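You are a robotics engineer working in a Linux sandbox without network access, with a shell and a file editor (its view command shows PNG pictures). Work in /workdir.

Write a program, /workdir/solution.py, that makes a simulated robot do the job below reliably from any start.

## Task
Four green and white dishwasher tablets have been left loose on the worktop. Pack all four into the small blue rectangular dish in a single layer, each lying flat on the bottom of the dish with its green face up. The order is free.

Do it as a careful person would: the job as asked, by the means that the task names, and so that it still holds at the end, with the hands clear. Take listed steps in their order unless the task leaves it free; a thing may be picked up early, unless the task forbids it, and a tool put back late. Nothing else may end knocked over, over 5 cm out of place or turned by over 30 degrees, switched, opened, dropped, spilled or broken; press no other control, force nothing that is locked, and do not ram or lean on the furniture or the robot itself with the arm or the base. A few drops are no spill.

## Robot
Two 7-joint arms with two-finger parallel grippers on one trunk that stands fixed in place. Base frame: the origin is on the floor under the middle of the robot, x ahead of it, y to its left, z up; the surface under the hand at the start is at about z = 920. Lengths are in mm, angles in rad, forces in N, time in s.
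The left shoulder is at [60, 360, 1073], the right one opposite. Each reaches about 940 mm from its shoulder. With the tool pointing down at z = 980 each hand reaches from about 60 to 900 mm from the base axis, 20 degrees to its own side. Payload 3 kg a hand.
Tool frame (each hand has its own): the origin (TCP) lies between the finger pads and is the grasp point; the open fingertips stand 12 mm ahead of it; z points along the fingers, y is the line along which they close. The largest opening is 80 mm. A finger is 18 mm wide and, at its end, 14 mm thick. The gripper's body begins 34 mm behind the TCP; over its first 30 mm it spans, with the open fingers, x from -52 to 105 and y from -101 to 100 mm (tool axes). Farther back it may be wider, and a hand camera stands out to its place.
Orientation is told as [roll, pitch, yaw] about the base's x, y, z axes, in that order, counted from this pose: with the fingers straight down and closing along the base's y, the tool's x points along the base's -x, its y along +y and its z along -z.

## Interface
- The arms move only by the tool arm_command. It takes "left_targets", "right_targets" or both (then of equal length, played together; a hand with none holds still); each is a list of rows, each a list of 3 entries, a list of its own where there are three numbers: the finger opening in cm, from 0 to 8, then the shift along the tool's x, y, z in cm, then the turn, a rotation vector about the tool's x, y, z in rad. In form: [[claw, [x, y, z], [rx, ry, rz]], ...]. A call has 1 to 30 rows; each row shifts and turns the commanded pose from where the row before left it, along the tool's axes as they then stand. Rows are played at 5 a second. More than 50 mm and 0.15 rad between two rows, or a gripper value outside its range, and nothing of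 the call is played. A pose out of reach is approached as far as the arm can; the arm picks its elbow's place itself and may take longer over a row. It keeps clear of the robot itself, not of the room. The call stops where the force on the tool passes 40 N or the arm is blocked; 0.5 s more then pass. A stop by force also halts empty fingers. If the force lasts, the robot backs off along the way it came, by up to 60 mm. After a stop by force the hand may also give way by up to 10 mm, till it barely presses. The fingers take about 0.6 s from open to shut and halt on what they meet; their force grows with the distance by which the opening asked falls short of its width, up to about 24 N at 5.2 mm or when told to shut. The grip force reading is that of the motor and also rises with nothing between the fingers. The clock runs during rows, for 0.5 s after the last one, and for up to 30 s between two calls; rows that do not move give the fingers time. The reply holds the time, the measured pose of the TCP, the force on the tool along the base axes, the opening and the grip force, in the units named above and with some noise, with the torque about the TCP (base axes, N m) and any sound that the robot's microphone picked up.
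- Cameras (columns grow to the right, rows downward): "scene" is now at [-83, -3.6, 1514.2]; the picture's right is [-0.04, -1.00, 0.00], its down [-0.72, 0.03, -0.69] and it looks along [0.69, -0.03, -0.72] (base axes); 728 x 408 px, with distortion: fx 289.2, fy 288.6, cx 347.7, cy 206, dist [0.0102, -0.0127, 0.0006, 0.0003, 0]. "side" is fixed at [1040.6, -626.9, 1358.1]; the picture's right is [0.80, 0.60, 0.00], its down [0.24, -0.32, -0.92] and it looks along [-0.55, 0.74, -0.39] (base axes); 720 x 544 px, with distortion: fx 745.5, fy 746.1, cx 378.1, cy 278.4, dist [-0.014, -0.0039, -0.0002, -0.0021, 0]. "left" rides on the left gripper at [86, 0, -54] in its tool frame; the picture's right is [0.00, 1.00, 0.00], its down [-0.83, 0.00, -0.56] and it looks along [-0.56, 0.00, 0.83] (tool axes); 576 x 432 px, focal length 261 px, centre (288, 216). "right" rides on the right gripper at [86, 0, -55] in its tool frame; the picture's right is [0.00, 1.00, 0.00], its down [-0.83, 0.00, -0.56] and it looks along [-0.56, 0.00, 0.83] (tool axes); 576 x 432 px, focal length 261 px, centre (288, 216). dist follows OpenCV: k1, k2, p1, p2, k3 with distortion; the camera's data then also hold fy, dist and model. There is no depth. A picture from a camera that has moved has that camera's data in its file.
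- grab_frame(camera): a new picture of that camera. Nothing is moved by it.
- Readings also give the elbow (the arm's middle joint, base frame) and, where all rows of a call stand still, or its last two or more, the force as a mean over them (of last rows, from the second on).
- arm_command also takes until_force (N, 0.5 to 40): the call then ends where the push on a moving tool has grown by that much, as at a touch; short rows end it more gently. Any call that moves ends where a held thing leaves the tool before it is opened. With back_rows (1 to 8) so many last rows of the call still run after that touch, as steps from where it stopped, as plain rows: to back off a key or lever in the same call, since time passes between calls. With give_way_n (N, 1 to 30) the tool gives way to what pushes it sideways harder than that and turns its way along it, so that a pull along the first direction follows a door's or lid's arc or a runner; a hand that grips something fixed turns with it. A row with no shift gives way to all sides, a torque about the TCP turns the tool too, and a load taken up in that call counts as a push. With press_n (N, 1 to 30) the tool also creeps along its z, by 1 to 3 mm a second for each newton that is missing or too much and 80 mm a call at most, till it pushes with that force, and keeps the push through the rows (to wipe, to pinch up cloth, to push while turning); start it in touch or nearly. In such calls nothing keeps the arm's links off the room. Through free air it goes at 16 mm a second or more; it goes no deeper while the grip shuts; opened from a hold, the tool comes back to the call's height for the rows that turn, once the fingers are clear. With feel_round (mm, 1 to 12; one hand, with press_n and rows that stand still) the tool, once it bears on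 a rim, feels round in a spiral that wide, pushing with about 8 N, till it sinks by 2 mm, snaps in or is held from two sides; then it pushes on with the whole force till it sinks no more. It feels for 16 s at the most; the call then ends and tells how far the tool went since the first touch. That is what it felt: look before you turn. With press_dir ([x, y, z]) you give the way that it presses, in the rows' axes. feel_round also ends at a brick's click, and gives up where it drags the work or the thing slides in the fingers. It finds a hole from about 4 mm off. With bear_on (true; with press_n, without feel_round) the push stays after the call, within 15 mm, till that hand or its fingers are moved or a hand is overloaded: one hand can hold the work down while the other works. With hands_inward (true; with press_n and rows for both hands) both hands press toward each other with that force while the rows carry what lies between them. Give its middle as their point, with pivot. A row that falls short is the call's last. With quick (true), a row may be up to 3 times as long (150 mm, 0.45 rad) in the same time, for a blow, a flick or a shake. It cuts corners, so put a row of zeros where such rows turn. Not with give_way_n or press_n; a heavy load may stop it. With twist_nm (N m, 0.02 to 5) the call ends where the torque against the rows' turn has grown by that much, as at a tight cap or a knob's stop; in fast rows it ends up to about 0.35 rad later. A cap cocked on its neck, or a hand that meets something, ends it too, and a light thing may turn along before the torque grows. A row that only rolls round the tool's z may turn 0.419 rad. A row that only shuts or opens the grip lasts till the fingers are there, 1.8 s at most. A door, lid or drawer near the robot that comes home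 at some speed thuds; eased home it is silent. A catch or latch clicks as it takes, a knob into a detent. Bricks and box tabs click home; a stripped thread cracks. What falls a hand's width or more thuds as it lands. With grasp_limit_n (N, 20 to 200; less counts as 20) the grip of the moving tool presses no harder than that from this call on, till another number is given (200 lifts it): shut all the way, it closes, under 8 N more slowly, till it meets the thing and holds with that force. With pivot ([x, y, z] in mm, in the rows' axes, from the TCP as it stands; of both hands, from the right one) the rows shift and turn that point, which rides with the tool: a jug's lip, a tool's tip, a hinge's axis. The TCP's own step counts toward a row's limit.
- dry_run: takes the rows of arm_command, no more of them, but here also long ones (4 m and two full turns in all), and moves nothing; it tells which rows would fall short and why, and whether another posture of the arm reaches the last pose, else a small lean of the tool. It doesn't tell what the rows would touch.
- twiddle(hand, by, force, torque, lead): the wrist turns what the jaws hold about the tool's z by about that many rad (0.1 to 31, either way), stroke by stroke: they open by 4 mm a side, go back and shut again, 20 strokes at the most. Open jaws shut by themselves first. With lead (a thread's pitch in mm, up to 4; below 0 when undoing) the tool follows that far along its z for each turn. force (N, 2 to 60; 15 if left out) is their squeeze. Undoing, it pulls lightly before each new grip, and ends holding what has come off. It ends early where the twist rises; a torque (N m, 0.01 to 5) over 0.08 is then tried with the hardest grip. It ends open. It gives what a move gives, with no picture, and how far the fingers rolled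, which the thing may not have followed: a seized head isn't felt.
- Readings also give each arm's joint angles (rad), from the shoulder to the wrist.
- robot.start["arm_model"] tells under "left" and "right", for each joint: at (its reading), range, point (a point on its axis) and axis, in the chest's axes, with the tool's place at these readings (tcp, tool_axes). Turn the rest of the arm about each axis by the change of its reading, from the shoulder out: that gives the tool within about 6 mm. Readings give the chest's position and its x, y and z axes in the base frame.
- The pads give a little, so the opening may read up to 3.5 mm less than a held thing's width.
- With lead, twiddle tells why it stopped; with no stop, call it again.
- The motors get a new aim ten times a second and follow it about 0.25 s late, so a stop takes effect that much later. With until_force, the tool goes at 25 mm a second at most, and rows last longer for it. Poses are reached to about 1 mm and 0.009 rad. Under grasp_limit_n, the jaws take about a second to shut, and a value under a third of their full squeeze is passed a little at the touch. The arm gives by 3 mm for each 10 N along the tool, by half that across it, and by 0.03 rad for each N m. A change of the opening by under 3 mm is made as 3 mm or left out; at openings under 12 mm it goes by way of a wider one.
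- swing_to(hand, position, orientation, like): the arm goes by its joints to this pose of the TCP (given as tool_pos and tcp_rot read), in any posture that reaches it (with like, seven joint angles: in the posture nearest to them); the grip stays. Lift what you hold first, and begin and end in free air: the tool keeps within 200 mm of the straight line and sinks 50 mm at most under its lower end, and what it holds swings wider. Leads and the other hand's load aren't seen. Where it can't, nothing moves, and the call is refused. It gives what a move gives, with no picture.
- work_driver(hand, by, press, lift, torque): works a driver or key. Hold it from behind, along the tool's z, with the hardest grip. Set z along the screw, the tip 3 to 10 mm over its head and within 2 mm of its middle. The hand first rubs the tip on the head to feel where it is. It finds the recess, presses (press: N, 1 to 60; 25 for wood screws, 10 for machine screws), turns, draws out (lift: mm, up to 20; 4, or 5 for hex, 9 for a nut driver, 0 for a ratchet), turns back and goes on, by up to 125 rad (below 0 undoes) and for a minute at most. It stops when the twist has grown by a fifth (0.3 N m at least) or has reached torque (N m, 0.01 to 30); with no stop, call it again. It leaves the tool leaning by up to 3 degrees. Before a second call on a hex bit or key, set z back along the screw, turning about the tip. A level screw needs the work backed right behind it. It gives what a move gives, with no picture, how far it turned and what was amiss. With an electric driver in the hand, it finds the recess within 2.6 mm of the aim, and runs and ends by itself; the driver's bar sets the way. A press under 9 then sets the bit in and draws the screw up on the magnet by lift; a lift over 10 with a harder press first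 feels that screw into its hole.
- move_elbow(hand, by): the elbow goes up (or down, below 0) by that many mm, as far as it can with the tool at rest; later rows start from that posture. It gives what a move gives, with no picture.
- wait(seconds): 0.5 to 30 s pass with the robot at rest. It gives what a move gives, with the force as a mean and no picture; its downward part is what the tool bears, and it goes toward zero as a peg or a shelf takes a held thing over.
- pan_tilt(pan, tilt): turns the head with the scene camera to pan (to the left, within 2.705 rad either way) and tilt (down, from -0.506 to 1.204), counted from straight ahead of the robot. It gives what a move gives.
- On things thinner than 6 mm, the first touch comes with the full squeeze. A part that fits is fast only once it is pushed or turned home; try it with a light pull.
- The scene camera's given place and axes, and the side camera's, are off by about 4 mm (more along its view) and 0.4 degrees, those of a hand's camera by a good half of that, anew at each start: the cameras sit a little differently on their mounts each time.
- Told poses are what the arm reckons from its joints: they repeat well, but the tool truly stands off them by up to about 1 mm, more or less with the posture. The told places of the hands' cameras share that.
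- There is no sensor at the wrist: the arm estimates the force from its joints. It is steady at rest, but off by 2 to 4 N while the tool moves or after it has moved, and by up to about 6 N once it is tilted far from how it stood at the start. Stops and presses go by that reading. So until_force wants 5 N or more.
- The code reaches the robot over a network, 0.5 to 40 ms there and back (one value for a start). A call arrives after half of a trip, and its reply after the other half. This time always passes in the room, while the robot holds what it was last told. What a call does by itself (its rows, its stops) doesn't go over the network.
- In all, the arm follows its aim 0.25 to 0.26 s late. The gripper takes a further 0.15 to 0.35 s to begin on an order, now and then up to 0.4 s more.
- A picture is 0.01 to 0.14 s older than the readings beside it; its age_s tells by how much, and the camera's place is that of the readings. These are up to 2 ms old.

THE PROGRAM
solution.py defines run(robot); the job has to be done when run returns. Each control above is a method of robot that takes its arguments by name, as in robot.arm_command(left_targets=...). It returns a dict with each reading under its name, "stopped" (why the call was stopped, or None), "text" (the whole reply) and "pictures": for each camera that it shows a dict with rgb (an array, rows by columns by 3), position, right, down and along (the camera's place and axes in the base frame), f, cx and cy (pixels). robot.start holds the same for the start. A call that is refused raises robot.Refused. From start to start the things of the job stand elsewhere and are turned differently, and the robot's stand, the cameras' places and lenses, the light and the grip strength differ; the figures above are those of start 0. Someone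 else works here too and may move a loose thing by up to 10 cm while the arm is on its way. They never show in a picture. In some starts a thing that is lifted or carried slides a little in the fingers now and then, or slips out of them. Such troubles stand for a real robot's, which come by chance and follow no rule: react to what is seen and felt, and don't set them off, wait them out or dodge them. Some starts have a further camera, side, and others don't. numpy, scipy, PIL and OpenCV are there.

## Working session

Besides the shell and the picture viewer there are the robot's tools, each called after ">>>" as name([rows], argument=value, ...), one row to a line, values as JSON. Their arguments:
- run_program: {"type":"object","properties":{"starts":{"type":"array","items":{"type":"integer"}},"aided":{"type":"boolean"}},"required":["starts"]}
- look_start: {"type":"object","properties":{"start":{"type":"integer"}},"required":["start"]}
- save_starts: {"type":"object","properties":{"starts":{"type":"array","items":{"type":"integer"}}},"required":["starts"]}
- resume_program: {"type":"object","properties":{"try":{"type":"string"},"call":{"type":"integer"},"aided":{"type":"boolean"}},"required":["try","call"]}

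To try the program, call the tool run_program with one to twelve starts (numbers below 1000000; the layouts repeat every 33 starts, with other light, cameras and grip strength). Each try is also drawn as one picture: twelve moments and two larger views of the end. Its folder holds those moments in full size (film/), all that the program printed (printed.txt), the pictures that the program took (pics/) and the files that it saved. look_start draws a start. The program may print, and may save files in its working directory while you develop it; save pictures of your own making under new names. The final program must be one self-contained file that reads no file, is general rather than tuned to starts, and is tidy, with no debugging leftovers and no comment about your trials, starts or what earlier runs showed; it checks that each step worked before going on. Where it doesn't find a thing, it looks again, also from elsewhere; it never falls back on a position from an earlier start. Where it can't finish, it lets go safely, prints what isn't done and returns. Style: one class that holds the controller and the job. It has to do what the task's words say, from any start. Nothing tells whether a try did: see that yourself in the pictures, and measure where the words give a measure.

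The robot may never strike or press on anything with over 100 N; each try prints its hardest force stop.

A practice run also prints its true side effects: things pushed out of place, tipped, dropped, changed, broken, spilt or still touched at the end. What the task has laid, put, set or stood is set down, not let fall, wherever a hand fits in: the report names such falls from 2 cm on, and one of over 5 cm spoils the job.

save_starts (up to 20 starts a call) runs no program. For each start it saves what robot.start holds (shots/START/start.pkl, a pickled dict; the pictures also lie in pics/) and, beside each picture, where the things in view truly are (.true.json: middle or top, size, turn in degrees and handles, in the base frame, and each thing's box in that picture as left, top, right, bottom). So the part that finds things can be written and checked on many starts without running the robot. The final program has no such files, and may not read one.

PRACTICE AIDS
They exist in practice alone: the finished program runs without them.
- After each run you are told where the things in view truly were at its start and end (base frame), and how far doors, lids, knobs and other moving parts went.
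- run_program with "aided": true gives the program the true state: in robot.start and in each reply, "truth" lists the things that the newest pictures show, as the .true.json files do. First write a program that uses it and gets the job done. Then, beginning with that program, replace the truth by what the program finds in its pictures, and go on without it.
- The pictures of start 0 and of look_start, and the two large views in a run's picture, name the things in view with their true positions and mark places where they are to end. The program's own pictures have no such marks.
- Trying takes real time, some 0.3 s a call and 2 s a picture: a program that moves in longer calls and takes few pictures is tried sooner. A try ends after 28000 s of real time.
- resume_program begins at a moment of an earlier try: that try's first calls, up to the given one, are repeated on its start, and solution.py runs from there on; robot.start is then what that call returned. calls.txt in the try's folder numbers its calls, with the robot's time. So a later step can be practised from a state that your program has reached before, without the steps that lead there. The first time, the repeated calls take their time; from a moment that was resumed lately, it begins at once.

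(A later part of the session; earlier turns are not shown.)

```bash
        depth = 12 * np.cos(pitch) + 9 * abs(np.sin(pitch))
        return np.r_[-7 * np.sin(pitch) * heading(yaw), TIP_GAP + depth]

    def clearance(self, points, dish=None, tablets=()):
        """Least distance of points (..., n, 3) from the mapped things, the dish and the tablets."""
        if self.distances is None:
            self.distances = self.map_distances()
        index = np.rint((points - MAP_ORIGIN) / [CELL, CELL, LEVEL]).astype(np.int32)
        z, y, x = (np.clip(index[..., 2 - k], 0, MAP_SHAPE[k] - 1) for k in range(3))
        gaps = np.where(index[..., 2] < MAP_SHAPE[0], self.distances[z, y, x], FAR)
        low = points[..., 2] < DISH_RIM + 20
        near, nearest = points[low], gaps[low]
        if dish is not None:
            local = to_local(dish, near)
            beside = np.maximum(ring_distance(local, *DISH_OUTSIDE), -ring_distance(local, *DISH_INSIDE))
            nearest = np.minimum(nearest, np.hypot(np.maximum(beside, 0), np.maximum(near[:, 2] - DISH_RIM, 0)))
        for tablet in tablets:
            beside = ring_distance(to_local(tablet.place, near), LENGTH / 2, WIDTH / 2, 0)
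            above = near[:, 2] - tablet.base - THICKNESS
            nearest = np.minimum(nearest, np.hypot(np.maximum(beside, 0), np.maximum(above, 0)))
        gaps[low] = nearest
        return gaps.min(-1)

    def route(self, hand, goal):
        """The lowest and shortest clear way to a pose, or else the clearest one."""
        shape = [BODY, self.fingers(self.opening[hand])]
        if self.held and self.held.hand == hand:
            shape.append(self.held.corners)
        shape = np.vstack(shape)
        known = {}

        def leg(a, b):
            key = (a.tobytes(), b.tobytes())
            if key not in known:
                count = int(np.linalg.norm(b[:3] - a[:3]) / 8 + np.linalg.norm(b[3:] - a[3:]) / 0.07) + 2
                poses = [(pose[:3], rotation(*pose[3:])) for pose in np.linspace(a, b, count)]
                excess = max(self.stretch(hand, *pose) for pose in poses) - MAX_STRETCH - 6
                points = np.array([position + shape @ axes.T for position, axes in poses])
                known[key] = -excess if excess > 0 else self.clearance(points, self.dish, self.tablets).min()
            return known[key]

        start = self.pose[hand]
        detours = [np.zeros(5)] + [np.r_[length * heading(angle), 0, 0, 0]
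                                   for length in (60, 130) for angle in (np.pi, 2.4, -2.4)]
        wanted = min(MIN_CLEARANCE + 3, leg(goal, goal) - 1)
        best = (-np.inf, None)
        for level in DISH_RIM + np.array([24, 33, 45, 60, 80, 105, 130]):
            up, over = (np.r_[pose[:2], max(pose[2], level), pose[3:]] for pose in (start, goal))
            ways = [[up, up + a, over + b, over, goal] for a, b in product(detours, detours)]
            ways.sort(key=lambda way: np.linalg.norm(np.diff(way, axis=0)[:, :3], axis=1).sum())
            needed = min(wanted, max(leg(up, up) - 1, 1))
            for way in ways:
                gap = min(leg(a, b) for a, b in zip(way, way[1:]))
                if gap >= needed:
                    return way
                if gap > best[0]:
                    best = (gap, way)
        return best[1]

    # ------------------------------------------------------------------ pictures

    @staticmethod
    def wood_mask(rgb):
        """Pixels of the worktop's colour, judged against the typical brown of the picture."""
        red, green, blue = np.moveaxis(np.log(rgb + 4), 2, 0)
        warm, yellow = red - green, green - blue
        brown = (warm > 0.05) & (warm < 0.45) & (yellow > 0.15) & (yellow < 0.7)
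        if brown.mean() < 0.03:
            return np.zeros(brown.shape, np.uint8)
        warm, yellow, light = (value - np.median(value[brown]) for value in (warm, yellow, green))
        paler = np.where(light > 0, 0.19, 0.12)
        wood = (np.abs(warm - 0.3 * yellow) < 0.11) & (yellow > -paler) & (yellow < 0.3) & (light > -1.3)
        return cv2.morphologyEx(wood.astype(np.uint8), cv2.MORPH_CLOSE, np.ones((3, 3)))

    def find_front_edge(self, picture):
        """The x of the worktop's front edge, from the head camera."""
        wood = self.wood_mask(cv2.GaussianBlur(picture["rgb"].astype(np.float32), (0, 0), 1.0))
        rows, columns = np.nonzero(cv2.morphologyEx(wood, cv2.MORPH_OPEN, np.ones((5, 5))))
        rays = (picture["along"] + np.outer((columns - picture["cx"]) / picture["f"], picture["right"])
                + np.outer((rows - picture["cy"]) / picture["f"], picture["down"]))
        rays = rays[rays[:, 2] < -0.1]
        spots = picture["position"] + rays * (WORKTOP - picture["position"][2]) / rays[:, 2:]
        counts, edges = np.histogram(spots[np.abs(spots[:, 1]) < 200, 0], np.arange(330.0, 700.0, 10.0))
        return edges[np.argmax(counts > 0.4 * counts.max())]

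    def make_view(self, hand, picture):
        rgb = cv2.GaussianBlur(picture["rgb"].astype(np.float32), (0, 0), 0.8)
        red, green, blue = np.moveaxis(rgb, 2, 0)
        bright = rgb.max(2) + 15
        view = Record(hand=hand, picture=picture, tool=self.measured(hand), wood=self.wood_mask(rgb),
                      opening=self.readings[hand + "_grip_width"],
                      green=(np.minimum(green - red, 3 * (green - blue)) > 0.13 * bright).astype(np.uint8),
                      blue=(np.minimum(blue - red, 4 * (blue - green) + 0.12 * bright) > 0.13 * bright).astype(np.uint8),
                      greenness=2 * green - red - blue, blueness=blue - red)
        self.aim_view(view)
        return view

    def camera_matrix(self, view, mount):
        picture = view.picture
        axes = np.array([picture["right"], picture["down"], picture["along"]])
        lens = np.array([[picture["f"], 0, picture["cx"] - 0.5], [0, picture["f"], picture["cy"] - 0.5], [0, 0, 1]])
        turn = Rotation.from_rotvec(mount[3:] / 500).as_matrix()
        return lens @ turn @ np.c_[axes, -axes @ picture["position"] - mount[:3]]

    def aim_view(self, view):
        """Applies the camera's calibration, and masks what the hand itself hides."""
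        view.matrix = self.camera_matrix(view, self.mount[view.hand])
        position, axes = view.tool
        view.hidden = np.ones_like(view.wood)
        view.hidden[3:-14, 3:-3] = 0
        for finger in np.split(self.fingers(view.opening), 2):
            view.hidden |= self.silhouette(view, position + finger @ axes.T, 6)
        if self.held and self.held.hand == view.hand:
            view.hidden |= self.silhouette(view, position + self.held.corners @ axes.T, 8)

    @staticmethod
    def project(matrix, points):
        image = points @ matrix[:, :3].T + matrix[:, 3]
        return image[..., :2] / np.maximum(image[..., 2:], 1.0)

    @staticmethod
    def plane_matrix(view, z):
        """From (x, y, 1) on a level plane to the picture."""
        return np.c_[view.matrix[:, :2], view.matrix[:, 2] * z + view.matrix[:, 3]]

    def unproject(self, view, pixels, z):
        spots = np.c_[pixels, np.ones(len(pixels))] @ np.linalg.inv(self.plane_matrix(view, z)).T
        return spots[:, :2] / np.maximum(spots[:, 2:], 1e-5)

    def silhouette(self, view, points, grow=0):
        mask = np.zeros_like(view.wood)
        hull = cv2.convexHull(np.rint(np.clip(self.project(view.matrix, points), -9e3, 9e3)).astype(np.int32))
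        cv2.fillConvexPoly(mask, hull, 1)
        if grow:
            cv2.polylines(mask, [hull], True, 1, 2 * grow)
        return mask

    def blobs(self, view, mask, z, least_area, reach):
        """Patches of a mask that could lie on the worktop near the camera, with their area in mm2."""
        found = []
        for contour in cv2.findContours(mask, cv2.RETR_EXTERNAL, cv2.CHAIN_APPROX_NONE)[0]:
            if cv2.contourArea(contour) < 25:
                continue
            spots = self.unproject(view, contour[:, 0], z)
            middle = spots.mean(0)
            area = cv2.contourArea(spots.astype(np.float32))
            distance = np.linalg.norm(np.r_[middle, z] - view.picture["position"])
            on_worktop = self.front_edge - 15 < middle[0] < self.front_edge + 520 and abs(middle[1]) < 450
            if on_worktop and area > least_area and distance < reach and np.ptp(spots, axis=0).max() < 230:
                found.append(Record(contour=contour[:, 0], spots=spots, middle=middle, area=area, distance=distance))
        return found

    @staticmethod
    def edge_points(contour, strength, hidden):
        """Points of a contour, moved onto the steepest fall of the colour, without the hidden ones."""
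        tangents = (np.roll(contour, -3, 0) - np.roll(contour, 3, 0)).astype(float)
        normals = tangents[:, ::-1] * [-1, 1] / (np.linalg.norm(tangents, axis=1)[:, None] + 1e-9)
        keep = np.flatnonzero(hidden[contour[:, 1], contour[:, 0]] == 0)
        keep = keep[::max(len(keep) // 70, 1)]
        points, normals = contour[keep], normals[keep]
        steps = np.arange(-2.5, 4.6, 0.5)
        across = points[:, None] + steps[:, None] * normals[:, None]
        profile = ndimage.map_coordinates(strength, [across[..., 1], across[..., 0]], order=1, mode="nearest")
        fall = profile[:, :-2] - profile[:, 2:]
        weight = np.maximum(fall - 0.6 * fall.max(1, keepdims=True), 0) + 1e-9
        return points + (weight @ steps[1:-1] / weight.sum(1))[:, None] * normals

    def dish_misfit(self, matrix, points, place):
        """In pixels. The outer wall mirrors the wood, so an outline across it counts for little."""
        corners = self.project(matrix, to_world(place, DISH_SHAPE))
        whole = hull_distance(points, corners)
        rim = np.minimum(hull_distance(points, corners[:len(corners) // 2]), 0)
        return np.maximum(whole, 0) + 0.7 * rim + 0.3 * np.minimum(whole, 0)

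    def tablet_misfit(self, matrix, points, place, base):
        return hull_distance(points, self.project(matrix, to_world(place, GREEN_SHAPE) + [0, 0, base]))

    @staticmethod
    def fit(misfit, seed, scale):
        """A robust fit; `spread` tells how loosely the outline fixes it, in mm."""
        seed, scale = np.asarray(seed, float), np.asarray(scale, float)
        values = np.zeros(len(seed))
        for tolerance in (4.0, 1.0):
            result = least_squares(lambda v: misfit(seed + v * scale), values, loss="cauchy", f_scale=tolerance,
                                   x_scale=3.0, xtol=1e-3, ftol=1e-4, max_nfev=25)
            values = result.x
        firmness = np.linalg.eigvalsh(result.jac.T @ result.jac)[0]
        return Record(values=seed + values * scale, cost=result.cost, errors=np.abs(result.fun),
                      spread=1 / np.sqrt(max(firmness, 1e-6)))

    def find_dish(self, view):
        """The dish's place in this view, or None."""
        blobs = self.blobs(view, view.blue, DISH_RIM - 8, 150, 620)
        main = max(blobs, key=lambda blob: blob.area, default=None)
        if main is None or main.area < 2500:
            return None
        blobs = [blob for blob in blobs if np.hypot(*(blob.middle - main.middle)) < 110]
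        hidden = view.hidden | cv2.dilate(view.green, np.ones((7, 7)))
        points = np.vstack([self.edge_points(blob.contour, view.blueness, hidden) for blob in blobs])
        if len(points) < 25:
            return None
        points = points[hull_distance(points, points) > -3]
        middle, _, angle = cv2.minAreaRect(np.vstack([blob.spots for blob in blobs]).astype(np.float32))
        seeds = [np.r_[middle, np.radians(angle + turn)] for turn in (0, 45, 90, 135)]
        fits = [self.fit(lambda place: self.dish_misfit(view.matrix, points, place), seed, (1, 1, 1 / 60))
                for seed in seeds + ([] if self.dish is None else [self.dish])]
        best = min(fits, key=lambda fit: fit.cost)
        inside = self.silhouette(view, to_world(best.values, DISH_SHAPE)) > view.hidden
        if np.mean(best.errors < 1.5) < 0.6 or best.spread > 1.5 or view.wood[inside].mean() > 0.08:
            return None
        return Record(place=best.values, points=points, spread=best.spread, base=None)

    def base_at(self, spot):
        """The height on which a tablet rests there."""
        inside = self.dish is not None and ring_distance(to_local(self.dish, spot), *DISH_OUTSIDE) < 0
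        return DISH_FLOOR if inside else WORKTOP

    def behind_wall(self, view):
        """Pixels where the dish's near wall hides its inside."""
        if self.dish is None:
            return np.zeros_like(view.wood)
        opening = self.silhouette(view, to_world(self.dish, ring(*DISH_INSIDE, DISH_RIM)))
        whole = self.silhouette(view, to_world(self.dish, DISH_SHAPE))
        return (whole > cv2.erode(opening, np.ones((7, 7)))).astype(np.uint8)

    def seed_tablets(self, view, blob, hidden, z):
        """Rough places of the tablets that fill a green patch, which may show several."""
        size = int(np.ptp(blob.spots, axis=0).max() / 2) + 25
        patch = cv2.drawContours(np.zeros_like(view.wood), [blob.contour], 0, 1, -1) & view.green
        votes = np.where(patch, 1, np.where(hidden, 0, -1)).astype(np.float32)
        corner = blob.middle - size
        matrix = self.plane_matrix(view, z) @ [[1, 0, corner[0]], [0, 1, corner[1]], [0, 0, 1]]
        votes = cv2.warpPerspective(votes, matrix, (2 * size, 2 * size), flags=cv2.WARP_INVERSE_MAP | cv2.INTER_LINEAR)
        cells, stamp_cells = (np.moveaxis(np.mgrid[span, span][::-1], 0, -1) for span in (slice(2 * size), slice(-25, 26)))
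        yaws = np.arange(0, np.pi, np.pi / 20)
        stamps = []
        for yaw in yaws:
            depth = ring_distance(to_local((0, 0, yaw), stamp_cells), LENGTH / 2, WIDTH / 2, 3)
            inside, border = depth < 0, (depth > 1) & (depth < 4)
            stamps.append((inside / inside.sum() - 0.3 * border / border.sum()).astype(np.float32))
        seeds = []
        while len(seeds) < COUNT:
            scores = np.array([cv2.filter2D(votes, -1, stamp, borderType=cv2.BORDER_CONSTANT) for stamp in stamps])
            turn, row, column = np.unravel_index(scores.argmax(), scores.shape)
            if scores.max() < 0.6:
                break
            seeds.append(np.r_[corner + [column, row], yaws[turn]])
            votes[ring_distance(to_local((column, row, yaws[turn]), cells), LENGTH / 2, WIDTH / 2, 0) < 0] = -1
        return seeds

    def find_tablets(self, view):
        """The tablets that lie flat and green side up in this view."""
        hidden = view.hidden | self.behind_wall(view)
        found = []
        for blob in self.blobs(view, view.green, WORKTOP + THICKNESS, 300, 480):
            base = self.base_at(blob.middle)
            points = self.edge_points(blob.contour, view.greenness, hidden)
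            seeds = self.seed_tablets(view, blob, hidden, base + THICKNESS - 1)
            if not seeds or len(points) < 15:
                continue

            def misfits(values):
                return np.array([self.tablet_misfit(view.matrix, points, place, base) for place in values.reshape(-1, 3)])

            starts = [seeds] if len(seeds) > 1 else [seeds, [seeds[0] + [0, 0, np.pi / 2]]]
            best = min((self.fit(lambda values: misfits(values).min(0), np.ravel(start), (1, 1, 1 / 20) * len(start))
                        for start in starts), key=lambda fit: fit.cost)
            owner = misfits(best.values).argmin(0)
            for k, place in enumerate(best.values.reshape(-1, 3)):
                mine = owner == k
                if mine.sum() >= 12 and np.mean(best.errors[mine] < 1.3) > 0.75 and best.spread < 1.5:
                    found.append(Record(place=place, base=base, points=points[mine], spread=best.spread))
        return found

    def calibrate(self, views):
        """Finds how the cameras sit on their mounts, such that all views agree on all things."""
        places, sightings = [], []
        for view in views:
            dish = self.find_dish(view)
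            self.dish = dish.place if dish else self.dish
            for thing in ([dish] if dish else []) + self.find_tablets(view):
                known = [k for k, place in enumerate(places) if place_gap(place, thing.place, 20) < 18]
                sightings.append((view, known[0] if known else len(places), thing))
                places += [] if known else [thing.place]
        hands = list(SIDE)
        pattern = np.zeros((len(sightings), 12 + 3 * len(places)), bool)
        for row, (view, k, _) in zip(pattern, sightings):
            row[6 * hands.index(view.hand):][:6] = row[12 + 3 * k:][:3] = True

        def misfit(values):
            matrices = {id(view): self.camera_matrix(view, values[6 * hands.index(view.hand):][:6]) for view in views}
            errors = [0.8 * values[:12]]
            for view, k, thing in sightings:
                place = places[k] + values[12 + 3 * k:][:3] * [1, 1, 1 / 30]
                errors.append(self.tablet_misfit(matrices[id(view)], thing.points, place, thing.base) if thing.base
                              else self.dish_misfit(matrices[id(view)], thing.points, place))
            return np.concatenate(errors)

        values = np.r_[self.mount["left"], self.mount["right"], np.zeros(3 * len(places))]
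        for tolerance in (4.0, 1.0):
            values = least_squares(misfit, values, loss="soft_l1", f_scale=tolerance, x_scale=2.0, max_nfev=12).x
        self.mount = dict(zip(hands, values[:12].reshape(2, 6)))
        for view in views:
            self.aim_view(view)

    # ------------------------------------------------------------------ what is where

    def snap(self, hand):
        return self.make_view(hand, self.robot.grab_frame(camera=hand)["pictures"][hand])

    def look(self, hand):
        view = self.snap(hand)
        self.absorb(view)
        return view

    def absorb(self, view):
        """Brings the dish, the tablets and the map up to date with a view."""
        view.dish = self.find_dish(view)
        if view.dish:
            self.move_dish(view.dish.place)
            if self.dish_home is None:
                self.dish_home = self.dish
        view.tablets = self.find_tablets(view)
        hidden = view.hidden | self.behind_wall(view)
        kept = []
        for tablet in self.tablets:
            if any(np.hypot(*(new.place - tablet.place)[:2]) < 20 for new in view.tablets):
                continue
            top = self.silhouette(view, to_world(tablet.place, GREEN_SHAPE) + [0, 0, tablet.base])
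            shown = top > hidden
            if shown.sum() < max(0.7 * top.sum(), 150) or view.green[shown].mean() > 0.6:
                kept.append(tablet)
        self.tablets = (view.tablets + kept)[:COUNT - bool(self.held)]
        self.carve(view)

    def move_dish(self, place):
        """Takes a new place of the dish; the tablets in it go along."""
        if self.dish is not None:
            place = np.r_[place[:2], self.dish[2] + half_turn(place[2] - self.dish[2])]
            for tablet in self.packed():
                tablet.place = np.r_[to_world(place, to_local(self.dish, tablet.place)),
                                     tablet.place[2] + place[2] - self.dish[2]]
        self.dish = place

    def packed(self):
        return [tablet for tablet in self.tablets if tablet.base == DISH_FLOOR]

    def loose(self):
        return [tablet for tablet in self.tablets if tablet.base == WORKTOP]

    def carve(self, view):
        """Marks as free the space through which the camera sees the worktop, the dish or a tablet."""
        ground = view.wood.copy()
        if view.dish:
            ground |= self.silhouette(view, to_world(view.dish.place, DISH_SHAPE), 3)
        for tablet in view.tablets:
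            block = np.vstack([ring(20, 15, 3, tablet.base + z, 2) for z in (0, THICKNESS)])
            ground |= self.silhouette(view, to_world(tablet.place, block), 2)
        labels = np.where(view.hidden, 0, 1 + cv2.morphologyEx(ground, cv2.MORPH_OPEN, np.ones((5, 5)))).astype(np.uint8)
        cells = [[CELL, 0, MAP_ORIGIN[0]], [0, CELL, MAP_ORIGIN[1]], [0, 0, 1]]
        for level in range(MAP_SHAPE[0]):
            z = WORKTOP + level * LEVEL
            if z < view.picture["position"][2] - 40:
                layer = cv2.warpPerspective(labels, self.plane_matrix(view, z) @ cells, MAP_SHAPE[:0:-1],
                                            flags=cv2.WARP_INVERSE_MAP | cv2.INTER_NEAREST)
                matrix = self.plane_matrix(view, z) @ cells
                ahead = (matrix[2, 0] * np.arange(MAP_SHAPE[2]) + matrix[2, 2]
                         > -matrix[2, 1] * np.arange(MAP_SHAPE[1])[:, None])
                self.seen[level] |= (layer > 0) & ahead
                self.free[level] |= (layer > 1) & ahead
        self.distances = None

    def map_distances(self):
        """For each cell of the map, how far it is to the nearest thing that stands on the worktop."""
        solid = self.seen & ~self.free
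        solid[:, :, :int((self.front_edge + 45 - MAP_ORIGIN[0]) / CELL)] = False
        footprint = cv2.morphologyEx(solid[:3].all(0).astype(np.uint8), cv2.MORPH_OPEN, np.ones((3, 3)))
        solid &= cv2.distanceTransform(1 - footprint, cv2.DIST_L2, 5) * CELL < 22
        solid = np.logical_or.accumulate(solid[::-1])[::-1]
        flat = [cv2.distanceTransform((~layer).astype(np.uint8), cv2.DIST_L2, 5).clip(max=FAR) * CELL for layer in solid]
        squares = np.square(flat)
        nearest = np.minimum(squares, FAR ** 2)
        for drop in range(1, int(FAR / LEVEL)):
            np.minimum(nearest[drop:], squares[:-drop] + (drop * LEVEL) ** 2, out=nearest[drop:])
        return np.sqrt(nearest)

    def viewpoint(self, hand, camera, yaw, pitch):
        """A pose that brings the camera to that point, or as near as the arm reaches."""
        yaw = SIDE[hand] * yaw
        axes = rotation(yaw, pitch)
        position = camera - axes @ CAMERA
        inward = np.r_[60.0 - position[0], SIDE[hand] * 360.0 - position[1], 0.0]
        while self.stretch(hand, position, axes) > MAX_STRETCH - 4:
            position += 0.005 * inward
        return np.r_[position, yaw, pitch]

    def scout_poses(self):
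        """Poses from which the hands overlook the worktop, the middle first."""
        for ahead, aside in ((130, 60), (60, 270), (260, 200), (-20, 80)):
            for hand in SIDE:
                camera = np.array([self.front_edge + ahead, SIDE[hand] * aside, WORKTOP + 290])
                yield hand, self.viewpoint(hand, camera, 0.0, -0.2)

    def survey(self, views):
        """Looks at the dish and its surroundings with both hands; calibrates and maps from that."""
        scouts = self.scout_poses()
        blobs = [blob for view in views for blob in self.blobs(view, view.blue, DISH_RIM - 8, 4000, 620)]
        while not blobs:
            hand, pose = next(scouts, (None, None))
            if hand is None:
                return
            self.travel(hand, pose, opening=80.0)
            views.append(self.snap(hand))
            blobs = self.blobs(views[-1], views[-1].blue, DISH_RIM - 8, 4000, 620)
        middle = max(blobs, key=lambda blob: blob.area / blob.distance).middle
        for hand in ("right", "left"):
            for ahead, aside, height, yaw, pitch in ((-150, 30, 215, 0.0, 0.0), (0, 90, 230, -1.7, 0.0),
                                                     (60, 50, 260, -3.3, -0.42)):
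                camera = np.r_[middle + [ahead, SIDE[hand] * aside], WORKTOP + height]
                self.travel(hand, self.viewpoint(hand, camera, yaw, pitch), opening=80.0)
                views.append(self.snap(hand))
                dish = self.find_dish(views[-1])
                middle = dish.place[:2] if dish else middle
        self.calibrate(views)
        self.seen[:] = self.free[:] = False
        for view in views:
            self.absorb(view)

    def search(self):
        """Looks over the whole worktop until the dish and all tablets are known."""
        for hand, pose in self.scout_poses():
            if len(self.tablets) == COUNT and self.dish is not None:
                return
            self.travel(hand, pose, opening=80.0)
            self.look(hand)

    # ------------------------------------------------------------------ planning

    def holds(self, spots, base, closing, dish, tablets, pitches=PITCHES):
        """Yields hand, yaw, pitch and cost for the ways to hold tablets that rest at these spots."""
        settled = np.zeros(len(spots), bool)
        for pitch in pitches:
            for yaw in (closing - np.pi / 2, closing + np.pi / 2):
                positions = np.c_[spots, np.full(len(spots), base)] + self.grip_offset(pitch, yaw)
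                reach = {hand: self.reaches(hand, positions, yaw, pitch) & ~settled for hand in SIDE}
                some = reach["left"] | reach["right"]
                if not some.any():
                    continue
                gaps = np.zeros(len(spots))
                gaps[some] = self.clearance(positions[some, None] + BODY @ rotation(yaw, pitch).T, dish, tablets)
                cost = np.where(gaps >= MIN_CLEARANCE, risk(gaps, 3.0) + 0.1 * pitch ** 2, np.inf)
                for hand in SIDE:
                    yield hand, yaw, pitch, np.where(reach[hand], cost, np.inf)
                if len(spots) > 1:
                    settled |= cost < 0.1 * pitch ** 2 + 0.005

    def slot_choices(self, dish, tablets, step, turns):
        """All ways to set one more tablet into the dish, as rows u, v, closing, span, margin, cost."""
        spots = np.array(list(product(np.arange(-48, 49, step), np.arange(-28, 29, step))), float)
        packed = [(*to_local(self.dish, tablet.place), *heading(tablet.place[2] - self.dish[2]), LENGTH / 2, WIDTH / 2)
                  for tablet in self.packed()]
        choices = []
        for closing in np.arange(turns) * np.pi / turns:
            options = []
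            for span in (WIDTH, LENGTH):
                slots = np.c_[spots, np.tile([closing, span], (len(spots), 1))]
                tablet, fingers = self.slot_boxes(slots)
                gaps = [box_gap(other, box) for other in packed for box in (tablet, fingers)]
                for reach, across in ((span / 2, (LENGTH + WIDTH - span) / 2), (span / 2 + RELEASE_GAP + 16.5, 10.0)):
                    corners = to_world((0, 0, closing), list(product((-reach, reach), (-across, across))))
                    gaps.append(-ring_distance(spots[:, None] + corners, *DISH_INSIDE).max(1))
                options.append(np.c_[slots, np.min(gaps, 0), risk(np.array(gaps)).sum(0)])
            fits = np.maximum(options[0][:, 4], options[1][:, 4]) > 0
            hold_cost = np.full(len(spots), np.inf)
            for *_, cost in self.holds(to_world(dish, spots[fits]), DISH_FLOOR, dish[2] + closing, dish, tablets):
                hold_cost[fits] = np.minimum(hold_cost[fits], cost)
            for option in options:
                option[:, 5] += hold_cost
                choices.append(option[(option[:, 4] > 0) & np.isfinite(hold_cost)])
        return np.vstack(choices).astype(np.float32)

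    @staticmethod
    def slot_boxes(slots):
        """The rectangles that a tablet and the fingers on it take up in the dish."""
        u, v, closing, span = slots.T[:4]
        frame = (u, v, np.cos(closing), np.sin(closing))
        return (*frame, span / 2, (LENGTH + WIDTH - span) / 2), (*frame, span / 2 + RELEASE_GAP + 15, 10.0)

    def plan_packing(self, dish, tablets, step=2.0, turns=18, tries=80):
        """Slots for the tablets still to go in, in their order, with the widest margins to be found."""
        choices = self.slot_choices(dish, tablets, step, turns)
        count = COUNT - len(self.packed())
        best = Record(cost=np.inf, margin=-np.inf, slots=None)
        if not len(choices):
            return best
        all_tablets, all_fingers = self.slot_boxes(choices)

        def pair_risks(index):
            """Cost of each choice if it is used before this one, and if after."""
            tablet, fingers = self.slot_boxes(choices[index])
            touch = risk(box_gap(tablet, all_tablets))
            return touch + risk(box_gap(fingers, all_tablets)), touch + risk(box_gap(tablet, all_fingers))

        for _ in range(tries if count > 1 else 1):
            order = self.random.integers(len(choices), size=count)
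            risks = [pair_risks(index) for index in order]
            unchanged = 0
            for k in list(range(count)) * 8:
                index = np.argmin(choices[:, 5] + sum(risks[j][k > j] for j in range(count) if j != k))
                unchanged = unchanged + 1 if index == order[k] else 0
                if unchanged == count:
                    break
                if not unchanged:
                    order[k], risks[k] = index, pair_risks(index)
            boxes = [self.slot_boxes(choices[index]) for index in order]
            gaps = np.array([box_gap(boxes[j][0], box) for k in range(count) for j in range(k) for box in boxes[k]])
            cost = choices[order, 5].sum() + risk(gaps).sum()
            if cost < best.cost:
                best = Record(cost=cost, margin=np.r_[gaps, choices[order, 4]].min(), slots=choices[order].astype(float))
        return best

    def grasps(self, tablet, span, pitches=PITCHES):
        """The ways to take a tablet across that span, the best first."""
        others = [other for other in self.tablets if other is not tablet]
        closing = tablet.place[2] + (np.pi / 2 if span == WIDTH else 0)
        found = []
        for hand, yaw, pitch, cost in self.holds(tablet.place[None, :2], tablet.base, closing, self.dish, others, pitches):
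            if not np.isfinite(cost[0]):
                continue
            position = np.r_[tablet.place[:2], tablet.base] + self.grip_offset(pitch, yaw)
            pose = np.r_[position, self.wrist_yaw(hand, position, yaw)[0], pitch]
            for play in (7.0, 4.5, 2.5):
                points = position + self.fingers(span + 2 * play) @ rotation(yaw, pitch).T
                gap = self.clearance(points, self.dish, others)
                if gap > 1:
                    found.append(Record(tablet=tablet, hand=hand, pose=pose, span=span, opening=span + 2 * play,
                                        cost=cost[0] + risk(gap) + risk(play)))
        return sorted(found, key=lambda grasp: grasp.cost)

    def put_pose(self, hand, spot, base, yaw, pitch):
        position = np.r_[spot, base] + self.grip_offset(pitch, yaw)
        return np.r_[position, self.wrist_yaw(hand, position, yaw)[0], pitch]

    def plan_transfer(self, slot):
        """The best grasp of a loose tablet that also serves to set it into the slot, and that pose."""
        spot = to_world(self.dish, slot[:2])
        best = (np.inf, None, None)
        grasps = [self.grasps(tablet, slot[3]) for tablet in self.loose()]
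        for hand, yaw, pitch, cost in self.holds(spot[None], DISH_FLOOR, self.dish[2] + slot[2], self.dish, self.tablets):
            goal = self.put_pose(hand, spot, DISH_FLOOR, yaw, pitch)
            for options in grasps:
                either_hand = len({grasp.hand for grasp in options}) > 1
                for grasp in options:
                    effort = (0.002 * abs(goal[3] - grasp.pose[3]) + 0.004 * either_hand
                              + 0.002 * np.linalg.norm(self.pose[hand][:3] - grasp.pose[:3]) / 100
                              + 0.02 * max(-SIDE[hand] * grasp.pose[1], 0) / 100)
                    if (grasp.hand, grasp.pose[4]) == (hand, pitch) and cost[0] + grasp.cost + effort < best[0]:
                        best = (cost[0] + grasp.cost + effort, grasp, goal)
        return best[1:]

    def spare_spot(self, near):
        """A roomy spot on the worktop that both hands reach."""
        spots = np.array(list(product(self.front_edge + np.arange(70, 300, 15), np.arange(-150, 151, 15))))
        around = np.vstack([ring(r, r, r, WORKTOP + 8, 4) for r in (12, 28)] + [ring(80, 80, 80, WORKTOP + 55, 6)])
        room = self.clearance(np.c_[spots, np.zeros(len(spots))][:, None] + around, self.dish, self.tablets)
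        if self.dish is not None:
            room = np.minimum(room, ring_distance(to_local(self.dish, spots), *DISH_OUTSIDE) - 70)
        far = np.hypot(spots[:, 0] - 60, np.abs(spots[:, 1]) + 360)
        cost = risk(room, 8.0) + np.maximum(far - 720, 0) / 100 + np.linalg.norm(spots - near, axis=1) / 5000
        return spots[cost.argmin()]

    def plan_dish_shift(self):
        """A place close to where the dish was found at which the hand gets at all of it."""
        outline = np.vstack([box_edges((-62, -42, WORKTOP + 14), (62, 42, WORKTOP + 15), 12)])
        least = min(self.clearance(to_world(self.dish, outline)), 8) - 1
        options = []
        for angle, turn in product(np.radians(np.arange(130, 271, 20)), (0, -DISH_TURN, DISH_TURN)):
            goal = self.dish_home + np.r_[DISH_SHIFT * heading(angle), turn]
            goal[2] = self.dish[2] + half_turn(goal[2] - self.dish[2])
            way = np.linspace(self.dish, goal, 5)
            if self.clearance(np.array([to_world(place, outline) for place in way])).min() < least:
                continue
            blocking = [tablet for tablet in self.loose() if min(
                box_gap((*place[:2], *heading(place[2]), *DISH_OUTSIDE[:2]),
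                        (*tablet.place[:2], *heading(tablet.place[2]), LENGTH / 2, WIDTH / 2)) for place in way) < 4]
            pinch = self.plan_pinch(way, [tablet for tablet in self.tablets if all(tablet is not b for b in blocking)])
            if pinch:
                packing = self.plan_packing(goal, [], step=4.0, turns=12, tries=25)
                options.append(Record(goal=goal, pinch=pinch, blocking=blocking, margin=packing.margin,
                                      cost=packing.cost + pinch.cost + 0.05 * len(blocking) + 0.1 * abs(turn)))
        return min(options, key=lambda option: option.cost, default=None)

    def plan_pinch(self, way, tablets):
        """Where to hold the dish's wall so as to slide it along these places."""
        walls = [(u, side * 43.5, np.pi / 2) for side in (-1, 1) for u in (-38, 0, 38)]
        walls += [(side * 63.5, v, 0.0) for side in (-1, 1) for v in (-18, 18)]
        loose = [tablet for tablet in tablets if tablet.base == WORKTOP]
        best = None
        for (u, v, closing), flip, pitch, hand in product(walls, (-1, 1), PITCHES, SIDE):
            yaws = way[:, 2] + closing + flip * np.pi / 2
            positions = np.array([np.r_[to_world(place, (u, v)), DISH_RIM - 15] + self.grip_offset(pitch, yaw)
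                                  for place, yaw in zip(way, yaws)])
            if not all(self.reaches(hand, position, yaw, pitch) for position, yaw in zip(positions, yaws)):
                continue
            yaws += self.wrist_yaw(hand, positions[0], yaws[0])[0] - yaws[0]
            shape = np.vstack([BODY, self.fingers(18.0)])
            points = np.array([position + shape @ rotation(yaw, pitch).T for position, yaw in zip(positions, yaws)])
            gap = min(self.clearance(points, None, loose).min(), self.clearance(points[0], None, tablets),
                      self.clearance(points[0, :len(BODY)], way[0]))
            cost = risk(gap, 3.0) + 0.1 * pitch ** 2
            if gap >= MIN_CLEARANCE and (best is None or cost < best.cost):
                best = Record(hand=hand, cost=cost, poses=np.c_[positions, yaws, np.full(len(way), pitch)])
        return best

    # ------------------------------------------------------------------ handling

    @staticmethod
    def above(pose, by=HOVER):
        return pose + [0, 0, by, 0, 0]

    def pick(self, grasp):
        """Takes a tablet after a last close look at it. True if it is in the hand."""
        hand = grasp.hand
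        if not self.travel(hand, self.above(grasp.pose), opening=grasp.opening):
            return False
        view = self.look(hand)
        tablet = next((tablet for tablet in view.tablets if place_gap(tablet.place, grasp.tablet.place, 20) < 8), None)
        options = self.grasps(tablet, grasp.span, (grasp.pose[4],)) if tablet else []
        grasp = next((new for new in options if new.hand == hand and abs(new.pose[3] - grasp.pose[3]) < 0.5), None)
        if grasp is None:
            return False
        self.opening[hand] = grasp.opening
        if self.lower(hand, grasp.pose) and -4.5 < self.grip(hand, grasp.span - 8) - grasp.span < 2:
            position, axes = self.measured(hand)
            block = box_edges((-LENGTH / 2, -WIDTH / 2, tablet.base), (LENGTH / 2, WIDTH / 2, tablet.base + THICKNESS), 18)
            square = np.r_[tablet.place[:2], grasp.pose[3] + (0 if grasp.span == WIDTH else np.pi / 2)]
            self.held = Record(hand=hand, span=grasp.span, pitch=grasp.pose[4], slide=np.zeros(3),
                               corners=(to_world(square, block) - position) @ axes,
                               green=(to_world(square, GREEN_SHAPE) + [0, 0, tablet.base] - position) @ axes)
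            self.tablets = [other for other in self.tablets if other is not tablet]
            self.held.seat = self.find_held(self.snap(hand))
            if self.held.seat is not None and np.abs(self.held.seat * [1, 1, 20]).max() < 5:
                return True
            self.held = None
        self.grip(hand, grasp.opening)
        self.move(hand, self.above(grasp.pose), step=20.0)
        self.look(hand)
        return False

    def find_held(self, view):
        """How the held tablet has slid: along the tool's x and z, and round its y. None if it is gone."""
        position, axes = view.tool
        middle = self.held.corners.mean(0)
        expected = self.silhouette(view, position + self.held.green @ axes.T)
        count, labels = cv2.connectedComponents(view.green)
        overlap = np.bincount(labels[expected > 0], minlength=count + 1)[1:]
        if overlap.max() < 0.2 * expected.sum():
            return None
        patch = (labels == overlap.argmax() + 1).astype(np.uint8)
        contour = max(cv2.findContours(patch, cv2.RETR_EXTERNAL, cv2.CHAIN_APPROX_NONE)[0], key=len)[:, 0]
        points = self.edge_points(contour, view.greenness, np.zeros_like(patch))

        def misfit(values):
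            turned = Rotation.from_rotvec([0, values[2], 0]).apply(self.held.green - middle)
            shape = position + (turned + middle + [values[0], values[3], values[1]]) @ axes.T
            return np.r_[hull_distance(points, self.project(view.matrix, shape)), 0.3 * values[:2], 6 * values[2]]

        return self.fit(misfit, np.zeros(4), (1, 1, 1 / 20, 1)).values[:3]

    def still_held(self):
        return self.readings[self.held.hand + "_grip_width"] > self.held.span - 5.5

    def lose_held(self):
        hand, self.held = self.held.hand, None
        self.grip(hand, 50.0)
        self.look(hand)

    def carry(self, goal):
        """Brings the held tablet over the goal and looks. The view, or None if the tablet was lost."""
        hand = self.held.hand
        over = np.r_[goal[:2], DISH_RIM + 10 + self.grip_offset(goal[4], 0)[2], goal[3:]]
        for _ in range(3):
            if self.travel(hand, over) or not self.still_held():
                break
        if not self.still_held():
            self.lose_held()
            return None
        view = self.look(hand)
        seat = self.find_held(view)
        self.held.slide = np.zeros(3) if seat is None else seat - self.held.seat
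        return view

    def set_down(self, spot, base, yaw):
        """Lowers the held tablet onto the spot and lets go. False if it met something on the way."""
        held = self.held
        axes = rotation(yaw, held.pitch)
        middle = held.corners.mean(0)
        corners = Rotation.from_rotvec([0, held.slide[2], 0]).apply(held.corners - middle)
        corners = (corners + [middle[0] + held.slide[0], 0, middle[2] + held.slide[1]]) @ axes.T
        height = max(0.3 - corners[:, 2].min(), self.grip_offset(held.pitch, yaw)[2] - TIP_GAP + 0.5)
        goal = np.r_[spot - corners.mean(0)[:2], base + height, yaw, held.pitch]
        self.lower(held.hand, goal)
        if self.still_held() and self.pose[held.hand][2] > goal[2] + 5:
            self.move(held.hand, self.above(goal, 34), step=20.0)
            return False
        self.grip(held.hand, held.span + 2 * RELEASE_GAP)
        self.held = None
        self.tablets.append(Record(place=np.r_[spot, yaw + (0 if held.span == WIDTH else np.pi / 2)], base=base))
        self.move(held.hand, self.above(np.r_[self.pose[held.hand][:2], goal[2:]]), step=15.0)
        self.grip(held.hand, 80.0)
        self.look(held.hand)
        return True

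    def put_aside(self):
        """Sets the held tablet down on a free spot of the worktop."""
        for _ in range(3):
            hand, pitch = self.held.hand, self.held.pitch
            spot = self.spare_spot(self.pose[hand][:2])
            yaws = np.linspace(-np.pi, np.pi, 12, endpoint=False)
            goals = [self.put_pose(hand, spot, WORKTOP, yaw, pitch) for yaw in yaws]
            goal = min(goals, key=lambda goal: 0.01 * abs(goal[3] - self.pose[hand][3])
                       + 10 * (not self.reaches(hand, goal[:3], *goal[3:]))
                       + risk(self.clearance(goal[:3] + BODY @ rotation(*goal[3:]).T, self.dish, self.tablets), 3.0))
            if self.carry(goal) is None:
                return
            free = self.clearance(ring(24, 24, 24, WORKTOP + 8) + [*spot, 0], self.dish, self.tablets) > 5
            if free and self.base_at(spot) == WORKTOP and self.set_down(spot, WORKTOP, goal[3]):
                return

    def pack(self, grasp, slot, goal):
        """Takes one tablet into its slot, or aside if things have changed on the way."""
        dish = self.dish
        if not self.pick(grasp):
            return
        goal[3] += self.dish[2] - dish[2]
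        if place_gap(dish, self.dish, 60) < 8:
            view = self.carry(np.r_[to_world(self.dish, slot[:2]), goal[2:]] + np.r_[
                self.grip_offset(goal[4], goal[3])[:2], 0, 0, 0])
            if view is None:
                return
            closing = self.dish[2] + slot[2]
            yaw = goal[3] + half_turn(closing - np.pi / 2 - goal[3])
            steady = np.abs(self.held.slide * [1, 1, 20]).max() < 4
            if view.dish and place_gap(dish, self.dish, 60) < 8 and steady and self.slot_free(slot):
                if self.set_down(to_world(self.dish, slot[:2]), DISH_FLOOR, yaw):
                    return
        self.put_aside()

    def slot_free(self, slot):
        return all(box_gap((*to_local(self.dish, tablet.place), *heading(tablet.place[2] - self.dish[2]),
                            LENGTH / 2, WIDTH / 2), box) > 0 for tablet in self.packed() for box in self.slot_boxes(slot))

    def relocate(self, tablets):
        """Moves one of these tablets to a free spot, from where any grasp is open."""
        grasps = [grasp for tablet in tablets for span in (WIDTH, LENGTH) for grasp in self.grasps(tablet, span)]
        if not grasps:
            return False
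        if self.pick(min(grasps, key=lambda grasp: grasp.cost)):
            self.put_aside()
        return True

    def shift_dish(self, shift):
        """Slides the dish by its wall."""
        hand, poses, dish = shift.pinch.hand, shift.pinch.poses, self.dish
        self.travel(hand, self.above(poses[0]), opening=80.0)
        self.look(hand)
        if place_gap(dish, self.dish, 60) > 5:
            return
        self.grip(hand, 18.0)
        if self.lower(hand, poses[0]) and self.grip(hand, 0.0) < 6:
            if self.move(hand, *poses[1:], step=5.0, until_force=12.0):
                self.move_dish(shift.goal)
        self.grip(hand, 14.0)
        self.rise(hand, HOVER)
        self.grip(hand, 80.0)
        self.look(hand)

    # ------------------------------------------------------------------ the job

    def step(self):
        """Does the next thing towards a packed dish. False if nothing more can be done."""
        packing = self.plan_packing(self.dish, self.tablets)
        if packing.margin < (MIN_MARGIN if self.packed() else GOOD_MARGIN):
            shift = self.plan_dish_shift()
            if shift and shift.margin > packing.margin and place_gap(shift.goal, self.dish, 60) > 8:
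                if shift.blocking:
                    return self.relocate(shift.blocking)
                self.shift_dish(shift)
                return True
        if packing.margin < 0:
            return False
        grasp, goal = self.plan_transfer(packing.slots[0])
        if grasp is None:
            return self.relocate(self.loose())
        self.pack(grasp, packing.slots[0], goal)
        return True

    def inspect(self):
        """Looks down into the dish. True if it shows all tablets lying flat, green side up."""
        hand = "left" if self.dish[1] > 0 else "right"
        self.travel(hand, self.viewpoint(hand, np.r_[self.dish[:2] + [10, 0], WORKTOP + 230], -3.3, -0.42), opening=80.0)
        view = self.look(hand)
        return sum(tablet.base == DISH_FLOOR for tablet in view.tablets) == COUNT

    def run(self):
        self.survey([self.make_view(hand, self.robot.start["pictures"][hand]) for hand in SIDE])
        done = False
        for _ in range(MAX_STEPS):
            self.search()
            if self.dish is None:
                break
            if not self.loose():
                done = self.inspect()
                if done or not self.loose():
                    break
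            elif not self.step():
                break
        for hand in SIDE:
            self.park(hand)
        print("All four tablets lie in the dish." if done else
              f"Not done: {len(self.packed())} of {COUNT} tablets are known to lie in the dish.")


def run(robot):
    TabletPacker(robot).run()
E
cat > dev/offline.py <<'E'
import sys;sys.path.insert(0,'.');sys.path.insert(0,'dev')
import pickle,glob,time,numpy as np,cv2
import main as M
from types import SimpleNamespace as NS
np.set_printoptions(precision=1,suppress=True,linewidth=200)
def load(run):
    st=pickle.load(open(run+'/start.pkl','rb'))
    P=M.TabletPacker(NS(start=st))
    views=[P.make_view(h,st['pictures'][h]) for h in M.SIDE];truth={}
    for f in sorted(glob.glob(run+'/snap*.pkl')):
        r=pickle.load(open(f,'rb'));(h,c),=r['pictures'].items();P.readings=r['st'];views.append(P.make_view(h,c))
        for t in r.get('truth',[]):
            if 'tablet' in t['name'] and 'centre' in t: truth[tuple(t['centre'])]=t
    return P,views,list(truth.values())
def err(place,truth):
    t=min(truth,key=lambda t:np.hypot(*(place[:2]-t['centre'][:2])))
    return np.r_[place[:2]-t['centre'][:2],np.degrees(M.half_turn(place[2]-np.radians(t['yaw'])))]
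def mapimg(P):
    P.clearance(np.zeros((1,3)))
    H=(P.distances<0.1).sum(0)
    im=cv2.applyColorMap((H*7).astype(np.uint8),cv2.COLORMAP_TURBO);im[H==0]=255;im[(H==0)&~P.seen[0]]=200
    px=lambda q:np.rint((q[:,:2]-M.MAP_ORIGIN[:2])/M.CELL).astype(np.int32)
    if P.dish is not None: cv2.polylines(im,[px(M.to_world(P.dish,M.ring(*M.DISH_OUTSIDE,0)))],True,(255,0,0))
    for t in P.tablets: cv2.polylines(im,[px(M.to_world(t.place,M.ring(17.5,12.5,1,0)))],True,(0,160,0))
    return im,px
if __name__=='__main__':
    from mont import mont
    from feas import layout
    ims=[]
    for run in sys.argv[1:]:
        P,views,truth=load(run);t=time.time()
        P.calibrate(views);print(run,'edge',P.front_edge,'mount',P.mount,round(time.time()-t,1));t=time.time()
        for v in views:
            P.absorb(v)
            print('  ',v.hand,'dish',(err(v.dish.place,truth),round(v.dish.spread,2)) if v.dish else None,[err(x.place,truth) for x in v.tablets])
        print('absorb',time.time()-t);t=time.time()
        im,px=mapimg(P);print('dist',time.time()-t);t=time.time()
        tin=layout(int(run.split('start')[1])%33)[0]
        cv2.polylines(im,[px(M.ring(45.5,45.5,45.5,0,8)+[*tin,0]),px(M.ring(135,230,1,0)+[tin[0]+180,tin[1]-360,0])],True,(255,0,255))
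        ims.append(np.rot90(im[::-1],1).copy())
        p=P.plan_packing(P.dish,P.tablets);print('plan',p.margin,p.cost,time.time()-t);t=time.time()
        if p.margin<3.5:
            s=P.plan_dish_shift();print('shift',s and (s.goal-P.dish,s.margin,s.cost,s.pinch.hand,s.pinch.poses[0],len(s.blocking)),time.time()-t)
    mont(ims,'/tmp/a.png',2,1.7)
E
python3 dev/offline.py runs/004_start* 2>&1 | sed 's/array//g; s/np.float[0-9]*//g'
```

```text
runs/004_start0 edge 460.0 mount {'left': ([-1.4, -1.7,  1.2,  0.1, -0.4, -2.8]), 'right': ([-0. , -0.3, -5.9, -0.4,  2.4, -0.1])} 2.5
   left dish (([ 1.4, -3.4, -0.5]), (0.9)) [([-1.9, -0.6, -0.7]), ([-0.6, -0.9, -0.7]), ([ 0.3, -1. ,  0. ])]
   right dish None [([-1.1, -1. ,  0. ]), ([-0.6, -1.2,  0.1]), ([-1.4, -0.6, -0.1])]
   right dish None [([-0.8, -1.2,  0.8])]
   left dish (([ 0.8, -2.2, -0.1]), (0.7)) [([-0.9, -0.6, -1.1]), ([-0.1, -0.9, -1.1])]
   left dish (([-0.4, -2.9,  0. ]), (0.42)) [([-1.2,  0.2,  0.3]), ([-0.7, -0.9, -0.4]), ([ 0. , -0.7, -0.1]), ([ 1.6, -1.2,  0.3])]
   left dish (([-0.6, -1.2, -0.1]), (0.34)) [([ 1.7, -0.3, -0.3]), ([ 0.5, -0.4, -0.5]), ([-1. , -0.8, -0.4])]
   left dish (([-0.7, -1.1,  0.1]), (0.26)) [([ 1.3, -0.9,  0.2]), ([-1.1,  0.7,  0. ]), ([-0. , -0.5, -0.5]), ([-0.7, -0.6, -0.4])]
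   left dish None []
   right dish (([-0.3, -0.1, -0.2]), (0.63)) [([-1.4,  0.1, -0.2]), ([-0.7, -0.1, -0.4]), ([ 0.1, -0.8,  0.4])]
   right dish (([-1.,  0., -0.]), (0.39)) [([ 0.1, -0. ,  0.2]), ([-0. ,  0.4, -0.5]), ([-1.2,  0.2, -0.1])]
   right dish (([-1.,  0., -0.]), (0.26)) [([-0.3,  0.9, -0.2]), ([-1.1,  0.9, -0.1])]
absorb 1.804762840270996
dist 0.20006704330444336
plan 2.810439 0.5118802 0.41808629035949707
shift (([-35. ,   3.1,  -0. ]), (4.980798), (0.2048443), 'left', ([818.5,  96.2, 949.1,   0. ,   0.2]), 0) 2.5260112285614014
runs/004_start13 edge 410.0 mount {'left': ([-0. ,  0.3, -2.9,  0. ,  1.2,  0.9]), 'right': ([-0.2,  3.9, -0.5,  0.6,  0.6, -1.2])} 2.4
   left dish None [([-0.4,  0.9, -0.5]), ([-0.5,  0.8,  0.6])]
   right dish (([ 1.5,  1.3, -0.3]), (0.83)) [([0.3, 0.8, 0.4]), ([ 0.2,  0.8, -0.7])]
   right dish None [([-0.5,  0.5,  0. ]), ([0.7, 1.1, 0.8])]
   left dish (([ 0.6,  0.4, -0.2]), (0.53)) [([ 0.5,  0.9, -0.2]), ([ 0.8,  0.6, -0.3])]
   left dish (([-0.1,  0.1, -0.4]), (0.39)) [([-0.2, -0.2,  0.2]), ([-0.2,  0.6, -0.5]), ([ 0. ,  0.6, -0.1])]
   left dish (([ 0.5,  0.2, -0.2]), (0.29)) [([-0. ,  0.3,  0.4]), ([ 1. ,  0.6, -0.7])]
   left dish (([ 0.2,  0.4, -0.2]), (0.23)) [([-2.1, -6.2, 89.9]), ([0.4, 0.5, 0.2]), ([ 0.5,  0.6, -0.4])]
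   left dish None [([-0.6,  0.9, -0. ])]
   right dish (([ 1.1,  0.6, -0.2]), (0.47)) [([0.7, 0.1, 0.4]), ([ 0.8,  0.5, -0.1]), ([ 0.5,  0.8, -0.4])]
   right dish (([ 0.9,  1. , -0.4]), (0.36)) [([0.5, 0.7, 0.3]), ([0.6, 0.5, 0. ]), ([ 0.5,  0.5, -0.6])]
   right dish (([ 0.8,  0.5, -0.2]), (0.35)) [([ 0.6,  0.3, -0.7]), ([ 0.8,  0.5, -0.2]), ([0.4, 1. , 0.1])]
absorb 1.7459239959716797
dist 0.14422988891601562
plan 3.0 0.69694984 0.7642438411712646
shift (([-32.3,  19.9,  -0. ]), (5.274893), (0.16321655), 'left', ([774.7, 127.3, 947.5,  -0.3,   0. ]), 0) 4.241443157196045
runs/004_start4 edge 370.0 mount {'left': ([-0.3,  1. , -0.6, -0.7,  0.3,  1.9]), 'right': ([ 3.4, -0.3,  3.6, -2. , -1. , -3.9])} 2.5
   left dish (([ 0.3, -0.8, -0.3]), (0.65)) [([-0.4,  0.2, -0.7]), ([-0.3, -0.3,  0.5])]
   right dish (([-0.1,  1. ,  0. ]), (0.65)) [([-0.6,  0.2,  0.5]), ([-0.8,  0.1,  0.1])]
   right dish (([ 0.2, -0.2,  0. ]), (1.38)) [([-1.2, -1.8, -0.1]), ([-0.6, -1.1,  0.5])]
   left dish (([-0.3,  0.5, -0.2]), (0.38)) [([-0.3,  0.5,  0.5]), ([-0.5,  0.4, -0.1])]
   left dish (([-1.2,  0.3, -0.1]), (0.36)) [([ 0.2,  1.3, -0.7]), ([-0.6,  0.7,  0.4]), ([-0.6,  0.4,  0.1]), ([-0.2,  0.4,  0.3])]
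   left dish (([-1.1,  0.5,  0.2]), (0.34)) [([-0.8,  0.3,  0.6]), ([-0.9,  0.1,  0.3])]
   left dish (([-0.5,  0.3,  0.2]), (0.26)) [([-0.8,  0.4,  0.6]), ([-0.4, -0.1,  0.1])]
   left dish (([-0.3,  0.3, -0.5]), (1.0)) [([-1.6,  0.9, -0.3]), ([-0.7,  0.1,  0.4])]
   right dish (([-1.2, -0.4, -0.2]), (0.38)) [([-0.8, -0.2,  0.2]), ([-0.9, -0.5, -0.2])]
   right dish (([-1.5,  0.2, -0.2]), (0.31)) [([-1.1,  0.8, -0.1]), ([-1.3,  0.4, -0.3]), ([-1. ,  0.4,  0.3])]
   right dish (([-1.2, -0.1, -0.3]), (0.36)) [([-0.6,  0.6, -0.2]), ([-0.5,  0.2, -0.4])]
absorb 1.7510883808135986
dist 0.12583160400390625
plan 4.980798 0.21843411 0.9937574863433838
runs/004_start7 edge 430.0 mount {'left': ([-2.8, -0.7, -0.8,  0.2, -0.8, -2.6]), 'right': ([-0.9, -0.1, -1.5, -1.1,  0.3, -2.7])} 2.2
   left dish (([ 1.6, -0.5, -0.2]), (1.32)) [([ 0.6,  0.2, -0.1]), ([ 0.6, -0.1,  0.1])]
   right dish (([ 0.2,  0.9, -0.3]), (0.8)) [([-0.8,  0.3,  0.2]), ([-0.7,  0.2,  0.2]), ([-1.2,  0.3, -0.5])]
   right dish None [([-0.5, -0.3, -0.8])]
   left dish (([ 1.8, -0.4, -0.2]), (0.46)) [([ 0.1, -0.2,  0.2])]
   left dish (([ 0. , -1. ,  0.1]), (0.36)) [([ 1. , -0.1,  0.8]), ([0.1, 0.1, 0. ])]
   left dish (([-0.4,  0.1, -0. ]), (0.33)) [([0.4, 0.3, 1.2]), ([ 0.1,  0.8, -0. ])]
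   left dish (([ 0.6, -0.3,  0.2]), (0.33)) [([ 0.2, -0.4,  0.3]), ([ 0.1, -0. ,  0.1]), ([0.1, 0.1, 0.1])]
   left dish None [([-0.1, -0.4,  0.3]), ([-1.1, -0.1,  0.4])]
   right dish (([-0.3, -0.1, -0.3]), (0.53)) [([-0. , -0.4,  1.9]), ([-1. , -0.1,  0.2])]
   right dish (([-1.3,  0.4, -0.3]), (0.38)) [([-0.1, -0.3,  0.2]), ([-1. ,  0.1, -0.4]), ([-0.9,  0.4,  0.5]), ([-1.1,  0.9, -0.2])]
   right dish (([-1.5,  0.2, -0.4]), (0.34)) [([-0. ,  1.2,  0.9]), ([-0.7,  1. ,  0.2])]
absorb 1.7107810974121094
dist 0.10643911361694336
plan 4.0 0.41217065 0.7137463092803955
```

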